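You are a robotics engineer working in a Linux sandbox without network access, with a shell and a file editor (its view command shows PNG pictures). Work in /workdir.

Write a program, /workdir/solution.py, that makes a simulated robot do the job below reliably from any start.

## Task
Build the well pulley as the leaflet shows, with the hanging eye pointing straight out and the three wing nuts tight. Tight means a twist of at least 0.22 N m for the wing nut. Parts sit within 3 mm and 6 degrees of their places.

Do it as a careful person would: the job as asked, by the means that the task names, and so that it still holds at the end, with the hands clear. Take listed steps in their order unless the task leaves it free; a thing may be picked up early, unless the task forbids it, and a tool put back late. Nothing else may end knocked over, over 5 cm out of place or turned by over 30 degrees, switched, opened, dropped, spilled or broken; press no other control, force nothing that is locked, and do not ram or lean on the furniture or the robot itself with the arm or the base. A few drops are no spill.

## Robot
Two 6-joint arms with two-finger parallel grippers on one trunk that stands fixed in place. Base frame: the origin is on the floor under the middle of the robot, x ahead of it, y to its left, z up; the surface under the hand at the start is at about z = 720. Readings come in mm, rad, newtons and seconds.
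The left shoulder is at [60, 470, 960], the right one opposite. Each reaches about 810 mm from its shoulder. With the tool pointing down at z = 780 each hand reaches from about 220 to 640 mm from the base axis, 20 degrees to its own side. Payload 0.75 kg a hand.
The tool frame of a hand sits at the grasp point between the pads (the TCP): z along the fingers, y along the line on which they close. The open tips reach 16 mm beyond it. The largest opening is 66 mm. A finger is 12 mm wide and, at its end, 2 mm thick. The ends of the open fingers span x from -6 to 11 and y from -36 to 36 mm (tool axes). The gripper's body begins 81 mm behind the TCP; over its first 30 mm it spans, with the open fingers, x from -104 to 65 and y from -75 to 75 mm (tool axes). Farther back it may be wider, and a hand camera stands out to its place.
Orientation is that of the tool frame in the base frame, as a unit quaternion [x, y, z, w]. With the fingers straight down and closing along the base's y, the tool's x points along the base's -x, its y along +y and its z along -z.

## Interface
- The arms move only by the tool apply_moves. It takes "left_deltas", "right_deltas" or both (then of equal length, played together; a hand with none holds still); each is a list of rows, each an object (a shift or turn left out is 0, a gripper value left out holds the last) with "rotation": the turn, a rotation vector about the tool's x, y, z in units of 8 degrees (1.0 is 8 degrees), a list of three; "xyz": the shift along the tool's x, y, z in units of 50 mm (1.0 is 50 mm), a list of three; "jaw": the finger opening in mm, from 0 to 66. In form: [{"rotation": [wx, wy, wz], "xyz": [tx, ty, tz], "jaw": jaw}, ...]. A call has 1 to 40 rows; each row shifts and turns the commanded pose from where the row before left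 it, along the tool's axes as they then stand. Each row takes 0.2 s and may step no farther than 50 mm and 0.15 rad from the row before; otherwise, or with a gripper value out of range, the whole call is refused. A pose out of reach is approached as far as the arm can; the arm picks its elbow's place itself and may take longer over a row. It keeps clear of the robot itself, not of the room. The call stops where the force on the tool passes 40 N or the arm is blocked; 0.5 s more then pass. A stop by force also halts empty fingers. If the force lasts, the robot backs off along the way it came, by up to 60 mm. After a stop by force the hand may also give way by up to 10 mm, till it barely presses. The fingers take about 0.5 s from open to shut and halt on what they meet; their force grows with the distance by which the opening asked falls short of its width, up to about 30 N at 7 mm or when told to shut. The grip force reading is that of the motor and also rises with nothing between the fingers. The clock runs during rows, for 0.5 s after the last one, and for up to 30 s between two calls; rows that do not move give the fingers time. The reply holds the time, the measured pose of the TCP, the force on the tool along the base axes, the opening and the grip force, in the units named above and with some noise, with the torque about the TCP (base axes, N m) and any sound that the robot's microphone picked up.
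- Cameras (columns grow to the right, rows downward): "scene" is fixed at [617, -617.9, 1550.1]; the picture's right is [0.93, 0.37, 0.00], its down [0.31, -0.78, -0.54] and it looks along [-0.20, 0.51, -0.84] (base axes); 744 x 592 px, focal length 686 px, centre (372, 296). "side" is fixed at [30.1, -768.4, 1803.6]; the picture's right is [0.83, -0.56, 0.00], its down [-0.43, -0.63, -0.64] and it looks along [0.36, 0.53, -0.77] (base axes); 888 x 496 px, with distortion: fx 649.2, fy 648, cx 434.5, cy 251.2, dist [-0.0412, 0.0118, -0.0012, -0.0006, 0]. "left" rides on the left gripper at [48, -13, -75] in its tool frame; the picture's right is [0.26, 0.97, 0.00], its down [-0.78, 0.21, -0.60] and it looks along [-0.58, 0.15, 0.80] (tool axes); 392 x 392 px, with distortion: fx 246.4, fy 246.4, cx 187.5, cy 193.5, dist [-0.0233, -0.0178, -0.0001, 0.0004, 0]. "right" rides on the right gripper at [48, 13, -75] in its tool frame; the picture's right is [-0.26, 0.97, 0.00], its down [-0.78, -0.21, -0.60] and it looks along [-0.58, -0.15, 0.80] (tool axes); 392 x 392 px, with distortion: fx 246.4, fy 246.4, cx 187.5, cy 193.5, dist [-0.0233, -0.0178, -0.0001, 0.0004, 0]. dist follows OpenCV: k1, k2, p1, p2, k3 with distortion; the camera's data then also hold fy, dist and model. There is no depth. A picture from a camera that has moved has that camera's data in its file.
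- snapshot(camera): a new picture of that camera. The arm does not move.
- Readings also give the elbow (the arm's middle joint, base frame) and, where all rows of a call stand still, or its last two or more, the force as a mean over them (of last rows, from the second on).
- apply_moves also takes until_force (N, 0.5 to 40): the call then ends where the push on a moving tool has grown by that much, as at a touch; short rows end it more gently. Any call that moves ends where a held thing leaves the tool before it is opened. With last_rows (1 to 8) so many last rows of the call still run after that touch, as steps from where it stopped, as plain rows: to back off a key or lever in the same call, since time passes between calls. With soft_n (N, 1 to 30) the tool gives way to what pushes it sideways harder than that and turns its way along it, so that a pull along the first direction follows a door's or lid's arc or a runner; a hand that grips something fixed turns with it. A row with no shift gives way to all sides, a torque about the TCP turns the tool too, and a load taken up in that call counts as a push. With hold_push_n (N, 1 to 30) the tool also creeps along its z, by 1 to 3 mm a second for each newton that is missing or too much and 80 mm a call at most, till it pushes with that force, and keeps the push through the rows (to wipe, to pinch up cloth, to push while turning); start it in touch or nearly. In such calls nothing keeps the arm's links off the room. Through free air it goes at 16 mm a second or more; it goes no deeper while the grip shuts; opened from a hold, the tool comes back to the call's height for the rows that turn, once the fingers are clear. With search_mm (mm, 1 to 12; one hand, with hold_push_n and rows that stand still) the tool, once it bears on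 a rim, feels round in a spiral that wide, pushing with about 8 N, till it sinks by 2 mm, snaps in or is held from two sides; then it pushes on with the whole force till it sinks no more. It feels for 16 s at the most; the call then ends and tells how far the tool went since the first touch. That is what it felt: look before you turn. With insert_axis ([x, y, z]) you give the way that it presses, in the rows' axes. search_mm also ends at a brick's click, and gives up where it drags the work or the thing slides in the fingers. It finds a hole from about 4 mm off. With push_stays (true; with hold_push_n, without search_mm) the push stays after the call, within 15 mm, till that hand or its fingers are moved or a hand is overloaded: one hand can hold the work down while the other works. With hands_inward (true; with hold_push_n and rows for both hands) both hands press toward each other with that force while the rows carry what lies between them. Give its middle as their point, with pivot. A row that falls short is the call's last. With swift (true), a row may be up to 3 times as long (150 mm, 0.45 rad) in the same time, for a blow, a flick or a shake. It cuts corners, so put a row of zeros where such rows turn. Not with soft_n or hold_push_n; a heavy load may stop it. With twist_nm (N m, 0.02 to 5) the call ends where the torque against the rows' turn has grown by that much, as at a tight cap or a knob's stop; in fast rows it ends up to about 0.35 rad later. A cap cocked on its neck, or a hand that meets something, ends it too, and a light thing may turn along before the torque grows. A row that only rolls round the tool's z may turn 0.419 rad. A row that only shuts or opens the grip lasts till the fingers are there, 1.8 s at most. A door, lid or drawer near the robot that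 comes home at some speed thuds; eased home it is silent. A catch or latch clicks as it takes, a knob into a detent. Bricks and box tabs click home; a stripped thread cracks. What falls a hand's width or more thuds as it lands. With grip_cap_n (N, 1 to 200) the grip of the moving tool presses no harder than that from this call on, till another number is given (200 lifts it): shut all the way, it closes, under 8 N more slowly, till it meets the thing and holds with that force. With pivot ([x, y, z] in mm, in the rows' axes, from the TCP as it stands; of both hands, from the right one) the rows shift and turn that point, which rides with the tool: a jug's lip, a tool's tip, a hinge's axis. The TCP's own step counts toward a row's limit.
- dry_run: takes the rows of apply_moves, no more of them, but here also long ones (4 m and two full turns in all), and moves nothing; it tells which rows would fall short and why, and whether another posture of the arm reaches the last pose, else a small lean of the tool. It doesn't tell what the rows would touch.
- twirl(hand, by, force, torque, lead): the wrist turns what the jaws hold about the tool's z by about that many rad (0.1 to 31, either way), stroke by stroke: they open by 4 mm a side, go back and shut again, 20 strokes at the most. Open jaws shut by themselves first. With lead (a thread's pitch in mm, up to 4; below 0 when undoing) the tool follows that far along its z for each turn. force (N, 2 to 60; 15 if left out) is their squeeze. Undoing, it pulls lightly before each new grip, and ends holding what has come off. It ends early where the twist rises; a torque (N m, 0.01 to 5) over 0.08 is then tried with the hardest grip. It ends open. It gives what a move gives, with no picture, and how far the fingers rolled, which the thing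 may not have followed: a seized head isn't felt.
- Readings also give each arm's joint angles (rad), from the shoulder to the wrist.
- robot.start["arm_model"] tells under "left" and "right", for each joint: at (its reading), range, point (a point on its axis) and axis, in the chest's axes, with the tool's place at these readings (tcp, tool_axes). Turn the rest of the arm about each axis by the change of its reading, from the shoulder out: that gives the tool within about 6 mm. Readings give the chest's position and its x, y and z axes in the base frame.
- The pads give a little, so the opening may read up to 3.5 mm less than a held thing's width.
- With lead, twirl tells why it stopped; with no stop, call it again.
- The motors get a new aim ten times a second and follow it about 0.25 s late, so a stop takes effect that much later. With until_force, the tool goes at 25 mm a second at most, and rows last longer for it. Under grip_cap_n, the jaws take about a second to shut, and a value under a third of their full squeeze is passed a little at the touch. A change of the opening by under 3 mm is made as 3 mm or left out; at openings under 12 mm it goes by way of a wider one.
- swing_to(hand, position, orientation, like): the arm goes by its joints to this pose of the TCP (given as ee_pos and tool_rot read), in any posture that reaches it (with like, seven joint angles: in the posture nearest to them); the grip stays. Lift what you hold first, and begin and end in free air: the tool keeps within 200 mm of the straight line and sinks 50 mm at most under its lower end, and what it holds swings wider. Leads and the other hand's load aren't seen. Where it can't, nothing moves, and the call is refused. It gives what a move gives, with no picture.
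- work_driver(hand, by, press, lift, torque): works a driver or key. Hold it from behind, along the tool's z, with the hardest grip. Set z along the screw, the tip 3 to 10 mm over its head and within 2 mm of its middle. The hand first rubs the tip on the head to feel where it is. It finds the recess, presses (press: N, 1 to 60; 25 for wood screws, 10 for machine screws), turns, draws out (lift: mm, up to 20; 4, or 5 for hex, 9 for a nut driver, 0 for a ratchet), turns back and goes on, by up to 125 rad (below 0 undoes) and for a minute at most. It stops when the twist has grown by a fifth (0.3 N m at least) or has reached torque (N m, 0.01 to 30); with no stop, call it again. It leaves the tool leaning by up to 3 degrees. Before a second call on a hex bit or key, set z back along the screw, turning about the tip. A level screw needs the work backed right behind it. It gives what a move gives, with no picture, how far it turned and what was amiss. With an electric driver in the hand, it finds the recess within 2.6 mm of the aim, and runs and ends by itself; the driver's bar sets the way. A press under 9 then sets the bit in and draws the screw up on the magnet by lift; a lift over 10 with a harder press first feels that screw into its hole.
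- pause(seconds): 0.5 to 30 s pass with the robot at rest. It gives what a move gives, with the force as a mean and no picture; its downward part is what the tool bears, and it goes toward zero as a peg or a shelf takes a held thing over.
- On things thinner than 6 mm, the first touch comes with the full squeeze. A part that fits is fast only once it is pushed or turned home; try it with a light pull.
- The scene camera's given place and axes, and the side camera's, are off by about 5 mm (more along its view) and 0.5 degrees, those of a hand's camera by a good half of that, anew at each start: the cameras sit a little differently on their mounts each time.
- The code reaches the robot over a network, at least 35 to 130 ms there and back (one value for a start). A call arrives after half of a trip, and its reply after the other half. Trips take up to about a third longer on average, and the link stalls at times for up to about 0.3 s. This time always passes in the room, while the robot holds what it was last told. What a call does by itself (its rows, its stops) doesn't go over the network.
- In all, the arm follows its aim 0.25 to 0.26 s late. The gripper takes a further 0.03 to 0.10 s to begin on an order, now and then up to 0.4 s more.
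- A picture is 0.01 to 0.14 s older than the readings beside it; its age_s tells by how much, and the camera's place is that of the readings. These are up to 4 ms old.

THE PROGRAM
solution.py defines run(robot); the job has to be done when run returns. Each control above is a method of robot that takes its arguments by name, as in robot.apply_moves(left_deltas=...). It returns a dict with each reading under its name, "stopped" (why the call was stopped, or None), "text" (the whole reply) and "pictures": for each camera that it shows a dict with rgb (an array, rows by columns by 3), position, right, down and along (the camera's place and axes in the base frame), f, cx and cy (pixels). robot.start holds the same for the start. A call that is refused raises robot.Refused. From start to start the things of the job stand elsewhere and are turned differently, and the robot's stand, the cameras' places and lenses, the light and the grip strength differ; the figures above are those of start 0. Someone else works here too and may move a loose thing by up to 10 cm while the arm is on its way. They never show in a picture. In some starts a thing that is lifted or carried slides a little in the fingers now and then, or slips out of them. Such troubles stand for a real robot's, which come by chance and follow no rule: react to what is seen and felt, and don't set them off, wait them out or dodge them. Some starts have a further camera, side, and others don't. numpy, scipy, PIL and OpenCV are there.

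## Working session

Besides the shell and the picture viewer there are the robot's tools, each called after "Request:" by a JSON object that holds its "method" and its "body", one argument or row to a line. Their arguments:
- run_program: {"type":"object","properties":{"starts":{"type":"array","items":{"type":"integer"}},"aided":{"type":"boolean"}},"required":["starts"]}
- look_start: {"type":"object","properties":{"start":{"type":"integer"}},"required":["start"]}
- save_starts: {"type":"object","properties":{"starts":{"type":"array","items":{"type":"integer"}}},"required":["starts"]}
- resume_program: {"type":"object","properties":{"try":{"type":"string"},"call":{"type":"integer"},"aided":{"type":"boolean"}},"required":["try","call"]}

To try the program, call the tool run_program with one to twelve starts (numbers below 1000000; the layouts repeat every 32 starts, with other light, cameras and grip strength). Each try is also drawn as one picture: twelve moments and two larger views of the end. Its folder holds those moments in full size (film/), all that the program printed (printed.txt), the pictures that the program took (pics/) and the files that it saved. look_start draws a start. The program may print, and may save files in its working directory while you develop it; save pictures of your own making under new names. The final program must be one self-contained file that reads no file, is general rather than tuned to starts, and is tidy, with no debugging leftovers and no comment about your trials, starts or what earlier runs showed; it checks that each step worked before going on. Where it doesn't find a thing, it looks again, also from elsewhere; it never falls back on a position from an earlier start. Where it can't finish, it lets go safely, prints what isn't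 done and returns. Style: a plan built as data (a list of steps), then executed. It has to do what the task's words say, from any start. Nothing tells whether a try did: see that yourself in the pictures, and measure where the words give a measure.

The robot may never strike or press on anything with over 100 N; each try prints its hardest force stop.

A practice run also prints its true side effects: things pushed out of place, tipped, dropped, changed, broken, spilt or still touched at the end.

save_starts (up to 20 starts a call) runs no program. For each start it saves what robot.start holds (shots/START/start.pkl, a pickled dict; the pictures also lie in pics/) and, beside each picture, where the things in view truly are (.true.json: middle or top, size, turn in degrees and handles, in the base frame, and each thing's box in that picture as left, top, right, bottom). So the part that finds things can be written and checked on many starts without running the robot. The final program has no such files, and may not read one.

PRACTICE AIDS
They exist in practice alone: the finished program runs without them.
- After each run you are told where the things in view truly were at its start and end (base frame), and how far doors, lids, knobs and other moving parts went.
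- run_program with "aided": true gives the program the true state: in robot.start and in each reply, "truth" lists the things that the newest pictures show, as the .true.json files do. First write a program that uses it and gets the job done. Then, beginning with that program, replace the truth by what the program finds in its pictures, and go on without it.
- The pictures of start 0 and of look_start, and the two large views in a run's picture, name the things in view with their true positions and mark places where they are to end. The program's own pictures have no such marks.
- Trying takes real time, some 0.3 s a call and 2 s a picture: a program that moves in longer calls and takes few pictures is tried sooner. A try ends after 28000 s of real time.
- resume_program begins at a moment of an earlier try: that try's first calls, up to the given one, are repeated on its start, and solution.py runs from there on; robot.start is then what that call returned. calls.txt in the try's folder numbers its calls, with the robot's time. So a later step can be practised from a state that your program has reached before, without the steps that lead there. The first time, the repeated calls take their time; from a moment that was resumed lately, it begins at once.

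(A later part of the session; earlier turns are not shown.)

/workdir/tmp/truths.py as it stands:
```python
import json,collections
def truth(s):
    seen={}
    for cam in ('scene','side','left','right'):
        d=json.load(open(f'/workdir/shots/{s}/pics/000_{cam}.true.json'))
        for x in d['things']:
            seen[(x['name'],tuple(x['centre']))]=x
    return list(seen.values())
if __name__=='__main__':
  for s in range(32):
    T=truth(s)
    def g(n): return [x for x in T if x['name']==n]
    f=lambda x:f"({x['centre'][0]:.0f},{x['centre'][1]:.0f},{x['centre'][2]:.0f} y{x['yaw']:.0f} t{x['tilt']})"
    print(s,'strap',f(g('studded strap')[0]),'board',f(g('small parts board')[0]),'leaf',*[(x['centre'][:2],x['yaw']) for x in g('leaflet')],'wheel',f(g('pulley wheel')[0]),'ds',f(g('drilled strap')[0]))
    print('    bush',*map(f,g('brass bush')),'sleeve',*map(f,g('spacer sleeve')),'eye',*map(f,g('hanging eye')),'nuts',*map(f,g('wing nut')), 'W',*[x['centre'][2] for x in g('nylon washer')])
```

```bash
cd /workdir; cat runs/018_start21/printed.txt | cut -c1-420; python3 tmp/truths.py | cut -c1-260
```

```text
[22] take washer right cost 0.53 tilt 6 rise 0.0
  width 26.3 sup 0.96 F -5.5
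  [43] entry left -1.9 at [ 0.9 -0.3 47.1] tilt 0.2 F 2.6 sup 0.75
  [44] looked left -1.9 at [ 1.1 -0.6 46.7] tilt 0.3 F 2.6 sup 0.58
  [54] bottom left -0.2 at [ 0.8 -0.7  8.3] tilt 0.2 F 3.3 sup 0.58
  done [ 0.3 -0.5  3.8] sup 0.58
[57] take bush right cost 0.66 tilt 12 rise 0.0
  width 14.6 sup 0.96 F -5.4
  [92] entry left 0.5 at [ 0.2  0.3 49.5] tilt 0.2 F 2.3 sup 0.96
  [93] looked left 0.5 at [ 0.2  0.4 50. ] tilt 0.2 F 2.3 sup 0.76
  [110] bottom left -0.2 at [-0.2  0.3  7.8] tilt 0.1 F 1.9 sup 0.76
  done [0.4 0.1 8. ] sup 0.80
[113] take wheel left cost 0.42 tilt 17 rise 0.0
  width 28.6 sup 0.69 F -7.7
  [145] entry left -1.3 at [-0.8 -0.9 47.7] tilt 0.1 F -1.4 sup 0.68
  [146] looked left -1.3 at [-0.3 -1.2 48.3] tilt 0.1 F -1.4 sup 0.68
  [156] bottom left 26.7 at [ 1.2  1.5 34.7] tilt 0.7 F 5.7 sup 0.68
  done [0.5 0.6 8.9] sup 0.84
[159] take washer right cost 0.57 tilt 12 rise 0.0
  width 26.3 sup 0.82 F -5.4
  [192] entry left 0.0 at [-0.3 -1.  49. ] tilt 0.2 F 2.1 sup 0.72
  [193] looked left 0.0 at [ 0.7 -0.2 49.1] tilt 0.7 F 2.1 sup 0.87
  [197] bottom left -0.1 at [-0.3 -0.6 39.4] tilt 0.1 F 2.7 sup 0.87
  done [ 0.4  0.  35. ] sup 0.77
[200] take sleeve right cost 1.21 tilt 24 rise 0.0
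  width 14.8 sup 0.86 F -4.8
  [227] entry left 6.3 at [-1.1  1.1 55.3] tilt 0.3 F 8.8 sup 0.88
  [228] looked left 6.3 at [-0.3 -0.  55.2] tilt 0.7 F 8.8 sup 0.87
  [237] entry left 6.0 at [-1.2  0.8 55. ] tilt 0.5 F 6.5 sup 0.91
  [238] looked left 6.0 at [ 0.1 -0.2 55. ] tilt 0.7 F 6.5 sup 0.90
  [253] entry left -0.7 at [-0.1  0.4 48.3] tilt 0.2 F 3.2 sup 0.89
  [254] looked left -0.7 at [ 0.3 -0.3 48.5] tilt 0.2 F 3.2 sup 0.90
  [265] bottom left 34.7 at [-1.8  1.9 38.7] tilt 0.7 F 3.6 sup 0.90
  done [-74.9  -0.1   3.9] sup 0.68
[268] take eye right cost 0.02 tilt 5 rise 0.0
  width 20.2 sup 0.95 F -6.5
  [294] entry left -0.6 at [-0.8 -0.2 48.4] tilt 0.1 F 2.9 sup 0.78
  [295] looked left -0.6 at [-0.1 -0.2 48.3] tilt 0.3 F 2.9 sup 0.75
  [309] bottom left 0.5 at [0.9 0.1 4.5] tilt 0.3 F 5.4 sup 0.75
  done [74.2 -0.1  4.1] sup 0.63
[312] take drilled strap left cost 0.85 tilt 24 rise 0.0
  width 43.7 sup 0.95 F -6.7
  [346] entry left -2.4 at [-1.4  0.1 46.6] tilt 0.3 F 0.0 sup 0.96
  [347] looked left -2.4 at [-1.5 -0.9 46.4] tilt 0.9 F 0.0 sup 0.98
  [352] bottom left 0.6 at [ 0.1  0.6 39.6] tilt 0.1 F 3.1 sup 0.98
  done [-0.6 -0.5 38.8] sup 0.99
[355] take nut right cost 0.00 tilt 0 rise 0.0
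  width 38.9 sup 0.90 F -5.2
  [384] entry left 2.9 at [-0.7  0.5 51.8] tilt 0.4 F 10.9 sup 0.80
  [385] looked left 2.9 at [-0.3 -0.7 51.9] tilt 0.3 F 10.9 sup 0.72
  done [74.8 -0.4 50.9] sup 0.79
z 50.9 yaw 15 xy [74.8 -0.4] sup 0.79[([464.0, -26.0, 753.0], -92.0), ([462.0, -128.0, 747.0], -91.0), ([462.0, -100.0, 786.0], -77.0)]
q5 -1.0511083015002014 z 51.0 yaw 15 xy [74.6 -0.4] sup 0.68[([464.0, -26.0, 753.0], -92.0), ([462.0, -128.0, 747.0], -91.0), ([462.0, -100.0, 786.0], -77.0)]
0 [23.0, 0.02, -0.13] z 51.1 yaw 7 xy [74.6 -0.4] sup 0.72[([464.0, -26.0, 753.0], -92.0), ([462.0, -128.0, 747.0], -91.0), ([462.0, -100.0, 785.0], 95.0)]
1 [23.0, 0.03, -0.13] z 50.8 yaw 5 xy [74.7 -0.3] sup 0.72[([464.0, -26.0, 753.0], -92.0), ([462.0, -128.0, 747.0], -91.0), ([462.0, -100.0, 784.0], -87.0)]
2 [23.0, 0.05, 0.14] z 50.3 yaw 6 xy [74.7 -0.2] sup 0.68[([464.0, -26.0, 753.0], -92.0), ([462.0, -128.0, 747.0], -91.0), ([462.0, -100.0, 784.0], 94.0)]
3 [23.0, 0.05, -0.17] z 49.7 yaw 18 xy [74.7 -0.3] sup 0.67[([464.0, -26.0, 753.0], -92.0), ([462.0, -128.0, 747.0], -91.0), ([462.0, -100.0, 783.0], -73.0)]
4 [23.2, 0.02, -0.07] z 49.3 yaw 23 xy [74.7 -0.3] sup 0.68[([464.0, -26.0, 753.0], -92.0), ([462.0, -128.0, 747.0], -91.0), ([462.0, -100.0, 783.0], 112.0)]
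5 [23.2, 0.07, 0.18] z 48.9 yaw 21 xy [74.8 -0.4] sup 0.62[([464.0, -26.0, 753.0], -92.0), ([462.0, -128.0, 747.0], -91.0), ([462.0, -100.0, 782.0], -71.0)]
6 [23.5, 0.07, -0.35] z 48.6 yaw 22 xy [74.9 -0.4] sup 0.34[([464.0, -26.0, 753.0], -92.0), ([462.0, -128.0, 747.0], -91.0), ([462.0, -100.0, 781.0], 120.0)]
7 [22.7, 0.07, 0.08] z 48.1 yaw 26 xy [74.9 -0.3] sup 0.56[([464.0, -26.0, 753.0], -92.0), ([462.0, -128.0, 747.0], -91.0), ([462.0, -100.0, 781.0], -66.0)]
8 [23.0, 0.01, -0.09] z 47.7 yaw 26 xy [75.  -0.3] sup 0.53[([464.0, -26.0, 753.0], -92.0), ([462.0, -128.0, 747.0], -91.0), ([462.0, -100.0, 780.0], 114.0)]
9 [23.2, 0.11, -0.01] z 47.5 yaw 27 xy [75.  -0.3] sup 0.51[([464.0, -26.0, 753.0], -92.0), ([462.0, -128.0, 747.0], -91.0), ([462.0, -100.0, 779.0], -64.0)]
10 [23.2, 0.1, 0.06] z 47.0 yaw 26 xy [75.  -0.3] sup 0.42[([464.0, -26.0, 753.0], -92.0), ([461.0, -128.0, 747.0], -91.0), ([461.0, -100.0, 779.0], 114.0)]
11 [23.8, 0.06, 0.0] z 46.5 yaw 28 xy [75.1 -0.3] sup 0.45[([464.0, -26.0, 753.0], -92.0), ([461.0, -128.0, 747.0], -91.0), ([461.0, -100.0, 778.0], -65.0)]
12 [24.4, 0.35, 1.11] z 46.8 yaw 40 xy [75.1 -0.3] sup 0.33[([526.0, -131.0, 753.0], 153.0), ([435.0, -85.0, 747.0], 153.0), ([460.0, -97.0, 778.0], 129.0)]
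Traceback (most recent call last):
  File "solution.py", line 28, in run
    roll(rig,h,min(q0+np.pi+.75,2.9),23);a=(h.width,h.torque[2],(h.aim-h.q)[5]/DEG)
    ~~~~^^^^^^^^^^^^^^^^^^^^^^^^^^^^^^^^
  File "solution.py", line 8, in roll
    rig.send(h,rows+[{}]*rest,**kw)
    ~~~~~~~~^^^^^^^^^^^^^^^^^^^^^^^
  File "/workdir/tmp/b1798516894/core.py", line 911, in send
    raise Trouble(f"the {hand.name} hand stopped: {self.reply['stopped']}")
core.Trouble: the right hand stopped: stopped in row 9 (right hand): the held thing left the tool; the commanded pose is now the measured one
0 strap (557,-28,753 y-89 t0) board (515,-290,732 y-90 t0) leaf ([750.0, -10.0], -90.0) wheel (525,200,742 y-145 t0) ds (507,348,739 y2 t0)
    bush (422,-359,742 y-79 t0) sleeve (440,-259,747 y-121 t0) eye (580,-319,745 y-90 t5) nuts (543,-230,735 y98 t117) (552,-397,728 y-124 t90) (426,-315,735 y144 t117) W 739.0 739.0
1 strap (439,-83,753 y-100 t0) board (415,-340,732 y-90 t0) leaf ([650.0, -60.0], -90.0) wheel (421,166,742 y-90 t0) ds (422,281,739 y0 t0)
    bush (295,-377,728 y105 t90) sleeve (439,-283,747 y-172 t0) eye (518,-406,736 y156 t5) nuts (331,-275,735 y-73 t117) (329,-451,726 y-20 t117) (498,-331,735 y159 t117) W 739.0 739.0
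2 strap (565,-25,753 y-90 t0) board (515,-290,732 y-90 t0) leaf ([750.0, -10.0], -90.0) wheel (536,215,742 y-161 t0) ds (493,327,739 y10 t0)
    bush (635,-219,728 y-91 t90) sleeve (638,-265,728 y-93 t90) eye (594,-400,733 y176 t19) nuts (407,-227,730 y-85 t163) (609,-320,735 y-105 t117) (489,-401,726 y-17 t117) W 739.0 739.0
3 strap (422,-42,753 y-90 t0) board (415,-290,732 y-90 t0) leaf ([650.0, -10.0], -90.0) wheel (428,240,742 y96 t0) ds (397,351,739 y3 t0)
    bush (311,-229,742 y-142 t0) sleeve (356,-245,747 y-4 t0) eye (480,-319,745 y-90 t5) nuts (537,-236,726 y99 t117) (343,-290,739 y-90 t0) (343,-348,739 y-90 t0) W 739.0 739.0
4 strap (554,-31,753 y-90 t0) board (515,-290,732 y-90 t0) leaf ([750.0, -10.0], -90.0) wheel (531,213,742 y-90 t0) ds (531,328,739 y0 t0)
    bush (399,-178,728 y25 t90) sleeve (595,-250,747 y-110 t0) eye (580,-319,745 y-90 t5) nuts (454,-219,735 y-163 t117) (443,-290,739 y-90 t0) (443,-348,739 y-90 t0) W 739.0 739.0
5 strap (515,-25,753 y-90 t0) board (458,-287,732 y-85 t0) leaf wheel (472,234,742 y-88 t0) ds (468,349,739 y2 t0)
    bush (425,-245,742 y-108 t0) sleeve (476,-202,747 y20 t0) eye (526,-310,745 y-85 t5) nuts (399,-197,730 y-172 t163) (387,-294,739 y-85 t0) (392,-351,739 y-85 t0) W 739.0 739.0
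6 strap (441,-82,753 y-90 t0) board (397,-344,732 y-87 t0) leaf ([650.0, -60.0], -90.0) wheel (422,135,742 y76 t0) ds (429,288,739 y-5 t0)
    bush (529,-293,733 y-158 t0) sleeve (344,-236,728 y-177 t90) eye (498,-430,733 y29 t19) nuts (303,-250,728 y-84 t89) (325,-348,739 y-87 t0) (329,-405,739 y-87 t0) W 739.0 739.0
7 strap (533,-90,753 y-88 t0) board (515,-340,732 y-90 t0) leaf wheel (523,184,742 y82 t0) ds (506,292,739 y-4 t0)
    bush (496,-296,742 y-37 t0) sleeve (549,-270,747 y-38 t0) eye (605,-401,736 y152 t5) nuts (622,-290,733 y12 t132) (443,-340,739 y-90 t0) (443,-398,739 y-90 t0) W 739.0 739.0
8 strap (515,25,753 y-90 t0) board (465,-240,732 y-90 t0) leaf ([700.0, 40.0], -90.0) wheel (491,270,742 y-52 t0) ds (465,403,739 y6 t0)
    bush (544,-178,742 y167 t0) sleeve (506,-179,747 y-127 t0) eye (561,-259,736 y-148 t5) nuts (431,-145,728 y57 t85) (393,-240,739 y-90 t0) (426,-351,726 y-6 t117) W 739.0 739.0
9 strap (515,25,753 y-90 t0) board (465,-240,732 y-90 t0) leaf ([700.0, 40.0], -90.0) wheel (462,273,742 y-94 t0) ds (471,387,739 y-4 t0)
    bush (375,-186,742 y-34 t0) sleeve (499,-141,738 y59 t0) eye (530,-269,745 y-90 t5) nuts (583,-179,726 y85 t117) (393,-240,739 y-90 t0) (393,-298,739 y-90 t0) W 739.0 739.0
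10 strap (465,-75,753 y-90 t0) board (408,-340,732 y-93 t0) leaf ([650.0, -60.0], -90.0) wheel (421,189,742 y-95 t0) ds (430,304,739 y-5 t0)
    bush (505,-264,742 y178 t0) sleeve (467,-257,747 y-95 t0) eye (502,-417,736 y-142 t5) nuts (352,-239,728 y85 t89) (336,-336,739 y-93 t0) (426,-441,726 y177 t117) W 739.0 739.0
11 strap (451,-48,753 y-89 t0) board (415,-290,732 y-90 t0) leaf ([650.0, -10.0], -90.0) wheel (436,228,742 y20 t2) ds (424,350,739 y-4 t0)
    bush (519,-247,742 y-16 t0) sleeve (285,-350,728 y-88 t90) eye (466,-372,736 y95 t5) nuts (295,-230,726 y-84 t117) (345,-405,726 y7 t117) (541,-343,726 y-172 t117) W 739.0 739.0
12 strap (515,75,753 y-90 t0) board (465,-190,732 y-90 t0) leaf ([700.0, 90.0], -90.0) wheel (486,244,741 y-78 t7) ds (465,430,739 y0 t0)
    bush (510,-79,728 y3 t90) sleeve (340,-211,728 y-94 t90) eye (530,-219,745 y-90 t5) nuts (415,-128,735 y-64 t117) (524,-285,728 y148 t87) (393,-248,739 y-90 t0) W 739.0 739.0
13 strap (496,-35,753 y-89 t0) board (465,-290,732 y-90 t0) leaf wheel (474,228,742 y16 t0) ds (427,349,739 y6 t0)
    bush (436,-239,742 y-157 t0) sleeve (578,-239,738 y65 t0) eye (530,-319,745 y-90 t5) nuts (354,-306,728 y125 t87) (423,-320,735 y103 t117) (452,-403,726 y12 t117) W 739.0 739.0
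14 strap (446,-88,753 y-91 t0) board (415,-340,732 y-90 t0) leaf ([650.0, -60.0], -90.0) wheel (423,180,742 y-94 t0) ds (430,295,739 y-4 t0)
    bush (426,-253,742 y162 t0) sleeve (537,-264,733 y-104 t72) eye (480,-369,745 y-90 t5) nuts (389,-290,736 y-179 t103) (331,-431,733 y55 t133) (530,-374,726 y-88 t117) W 739.0 739.0
15 strap (465,75,753 y-90 t0) board (415,-190,732 y-90 t0) leaf ([650.0, 90.0], -90.0) wheel (412,326,742 y-76 t0) ds (385,438,739 y14 t0)
    bush (432,-92,733 y64 t0) sleeve (492,-113,747 y118 t0) eye (480,-219,745 y-90 t5) nuts (379,-123,735 y93 t117) (343,-190,739 y-90 t0) (477,-299,728 y95 t90) W 739.0 739.0
16 strap (465,-75,753 y-90 t0) board (408,-339,732 y-89 t0) leaf ([650.0, -60.0], -90.0) wheel (432,165,742 y-90 t0) ds (432,280,739 y0 t0)
    bush (330,-295,742 y-146 t0) sleeve (369,-260,747 y-119 t0) eye (530,-414,736 y-179 t5) nuts (293,-248,728 y-24 t87) (336,-341,739 y-89 t0) (344,-411,736 y160 t102) W 739.0 739.0
17 strap (547,-39,753 y-83 t0) board (515,-290,732 y-90 t0) leaf ([750.0, -10.0], -90.0) wheel (516,246,742 y-91 t0) ds (519,361,739 y-1 t0)
    bush (411,-306,742 y-90 t0) sleeve (398,-183,728 y-150 t90) eye (631,-351,736 y-118 t5) nuts (555,-231,735 y166 t117) (443,-290,739 y-90 t0) (460,-348,735 y-54 t117) W 739.0 739.0
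18 strap (524,-37,753 y-85 t0) board (515,-290,732 y-90 t0) leaf ([750.0, -10.0], -90.0) wheel (540,193,742 y94 t0) ds (511,353,739 y-6 t0)
    bush (574,-246,742 y-25 t0) sleeve (611,-229,747 y-150 t0) eye (580,-319,745 y-90 t5) nuts (443,-232,739 y-90 t0) (444,-303,735 y157 t117) (457,-356,736 y-25 t110) W 739.0 739.0
19 strap (435,-85,753 y-89 t0) board (415,-340,732 y-90 t0) leaf ([644.0, -69.0], -91.0) wheel (417,180,742 y-86 t0) ds (409,295,739 y4 t0)
    bush (295,-350,728 y105 t90) sleeve (401,-268,747 y79 t0) eye (480,-369,745 y-90 t5) nuts (298,-277,727 y-144 t99) (348,-378,736 y68 t108) (441,-451,726 y-25 t117) W 739.0 739.0
20 strap (439,141,753 y-15 t0) board (422,-240,732 y-86 t0) leaf ([650.0, 40.0], -90.0) wheel (424,281,742 y-85 t0) ds (415,395,739 y5 t0)
    bush (475,-199,742 y-165 t0) sleeve (294,-242,728 y92 t90) eye (489,-265,745 y-86 t5) nuts (330,-151,728 y58 t87) (456,-349,728 y-90 t90) (358,-318,735 y57 t117) W 739.0 739.0
21 strap (465,-25,753 y-90 t0) board (415,-290,732 y-90 t0) leaf ([650.0, -10.0], -90.0) wheel (426,184,742 y115 t1) ds (430,329,739 y0 t0)
    bush (504,-192,733 y145 t0) sleeve (418,-208,747 y124 t0) eye (480,-319,745 y-90 t5) nuts (343,-232,739 y-90 t0) (370,-356,735 y85 t117) (462,-401,726 y44 t117) W 739.0 739.0
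22 strap (507,-29,753 y-89 t0) board (464,-289,732 y-87 t0) leaf wheel (479,228,742 y-88 t0) ds (476,343,739 y2 t0)
    bush (437,-185,728 y-30 t90) sleeve (440,-247,747 y-78 t0) eye (531,-315,745 y-87 t5) nuts (389,-235,739 y-87 t0) (438,-404,726 y-76 t117) (396,-351,739 y-87 t0) W 739.0 739.0
23 strap (565,-25,753 y-90 t0) board (525,-291,732 y-92 t0) leaf ([750.0, -10.0], -90.0) wheel (525,160,742 y-111 t0) ds (511,332,739 y-8 t0)
    bush (551,-224,742 y132 t0) sleeve (630,-253,747 y113 t0) eye (589,-322,745 y-91 t5) nuts (396,-337,726 y-98 t117) (453,-289,739 y-92 t0) (451,-347,739 y-92 t0) W 739.0 739.0
24 strap (515,-25,753 y-90 t0) board (468,-284,732 y-92 t0) leaf ([700.0, -10.0], -90.0) wheel (465,170,742 y-74 t12) ds (465,353,739 y-1 t0)
    bush (369,-212,742 y-180 t0) sleeve (512,-177,730 y-10 t82) eye (582,-276,736 y138 t5) nuts (398,-223,739 y-92 t0) (396,-281,739 y-92 t0) (429,-396,728 y-89 t90) W 739.0 739.0
25 strap (565,25,753 y-90 t0) board (515,-240,732 y-90 t0) leaf ([750.0, 40.0], -90.0) wheel (521,292,742 y-81 t0) ds (503,405,739 y9 t0)
    bush (549,-191,742 y146 t0) sleeve (390,-215,728 y77 t90) eye (580,-269,745 y-90 t5) nuts (443,-182,739 y-90 t0) (443,-240,739 y-90 t0) (449,-286,735 y-2 t117) W 739.0 739.0
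26 strap (454,2,753 y-90 t0) board (415,-240,732 y-90 t0) leaf ([650.0, 40.0], -90.0) wheel (418,212,742 y75 t0) ds (379,380,739 y2 t0)
    bush (305,-142,733 y-121 t0) sleeve (453,-200,747 y43 t0) eye (480,-269,745 y-90 t5) nuts (502,-192,735 y105 t117) (540,-272,726 y152 t117) (349,-271,735 y-173 t117) W 739.0 739.0
27 strap (515,-25,753 y-90 t0) board (479,-291,732 y-90 t0) leaf ([700.0, -10.0], -90.0) wheel (499,235,742 y-130 t1) ds (472,351,739 y-6 t0)
    bush (350,-272,733 y-102 t0) sleeve (544,-229,747 y-90 t0) eye (544,-320,745 y-90 t5) nuts (488,-191,728 y97 t92) (397,-302,735 y175 t117) (433,-384,730 y-176 t76) W 739.0 739.0
28 strap (493,12,753 y-85 t0) board (465,-240,732 y-90 t0) leaf ([700.0, 40.0], -90.0) wheel (466,264,742 y55 t2) ds (470,399,739 y-4 t0)
    bush (363,-251,742 y4 t0) sleeve (531,-211,747 y55 t0) eye (577,-297,736 y-160 t5) nuts (587,-194,726 y82 t117) (393,-240,739 y-90 t0) (375,-319,735 y-125 t117) W 739.0 739.0
29 strap (465,-75,753 y-90 t0) board (415,-340,732 y-90 t0) leaf ([650.0, -60.0], -90.0) wheel (420,191,742 y85 t2) ds (401,292,739 y2 t0)
    bush (286,-293,728 y-95 t90) sleeve (455,-295,747 y-57 t0) eye (480,-369,745 y-90 t5) nuts (496,-233,726 y-149 t117) (354,-368,735 y43 t117) (544,-424,726 y121 t117) W 739.0 739.0
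30 strap (465,-75,753 y-90 t0) board (415,-340,732 y-90 t0) leaf ([650.0, -60.0], -90.0) wheel (418,174,742 y-96 t0) ds (429,289,739 y-6 t0)
    bush (370,-242,733 y57 t0) sleeve (484,-227,730 y-179 t81) eye (480,-369,745 y-90 t5) nuts (522,-269,730 y-70 t76) (343,-340,739 y-90 t0) (468,-451,726 y51 t117) W 739.0 739.0
31 strap (446,-89,753 y-85 t0) board (415,-343,732 y-89 t0) leaf ([650.0, -60.0], -90.0) wheel (418,162,742 y-95 t0) ds (428,277,739 y-5 t0)
    bush (328,-297,742 y-157 t0) sleeve (396,-286,747 y48 t0) eye (480,-371,745 y-88 t5) nuts (293,-418,726 y-88 t117) (343,-345,739 y-89 t0) (544,-406,726 y-27 t117) W 739.0 739.0
```

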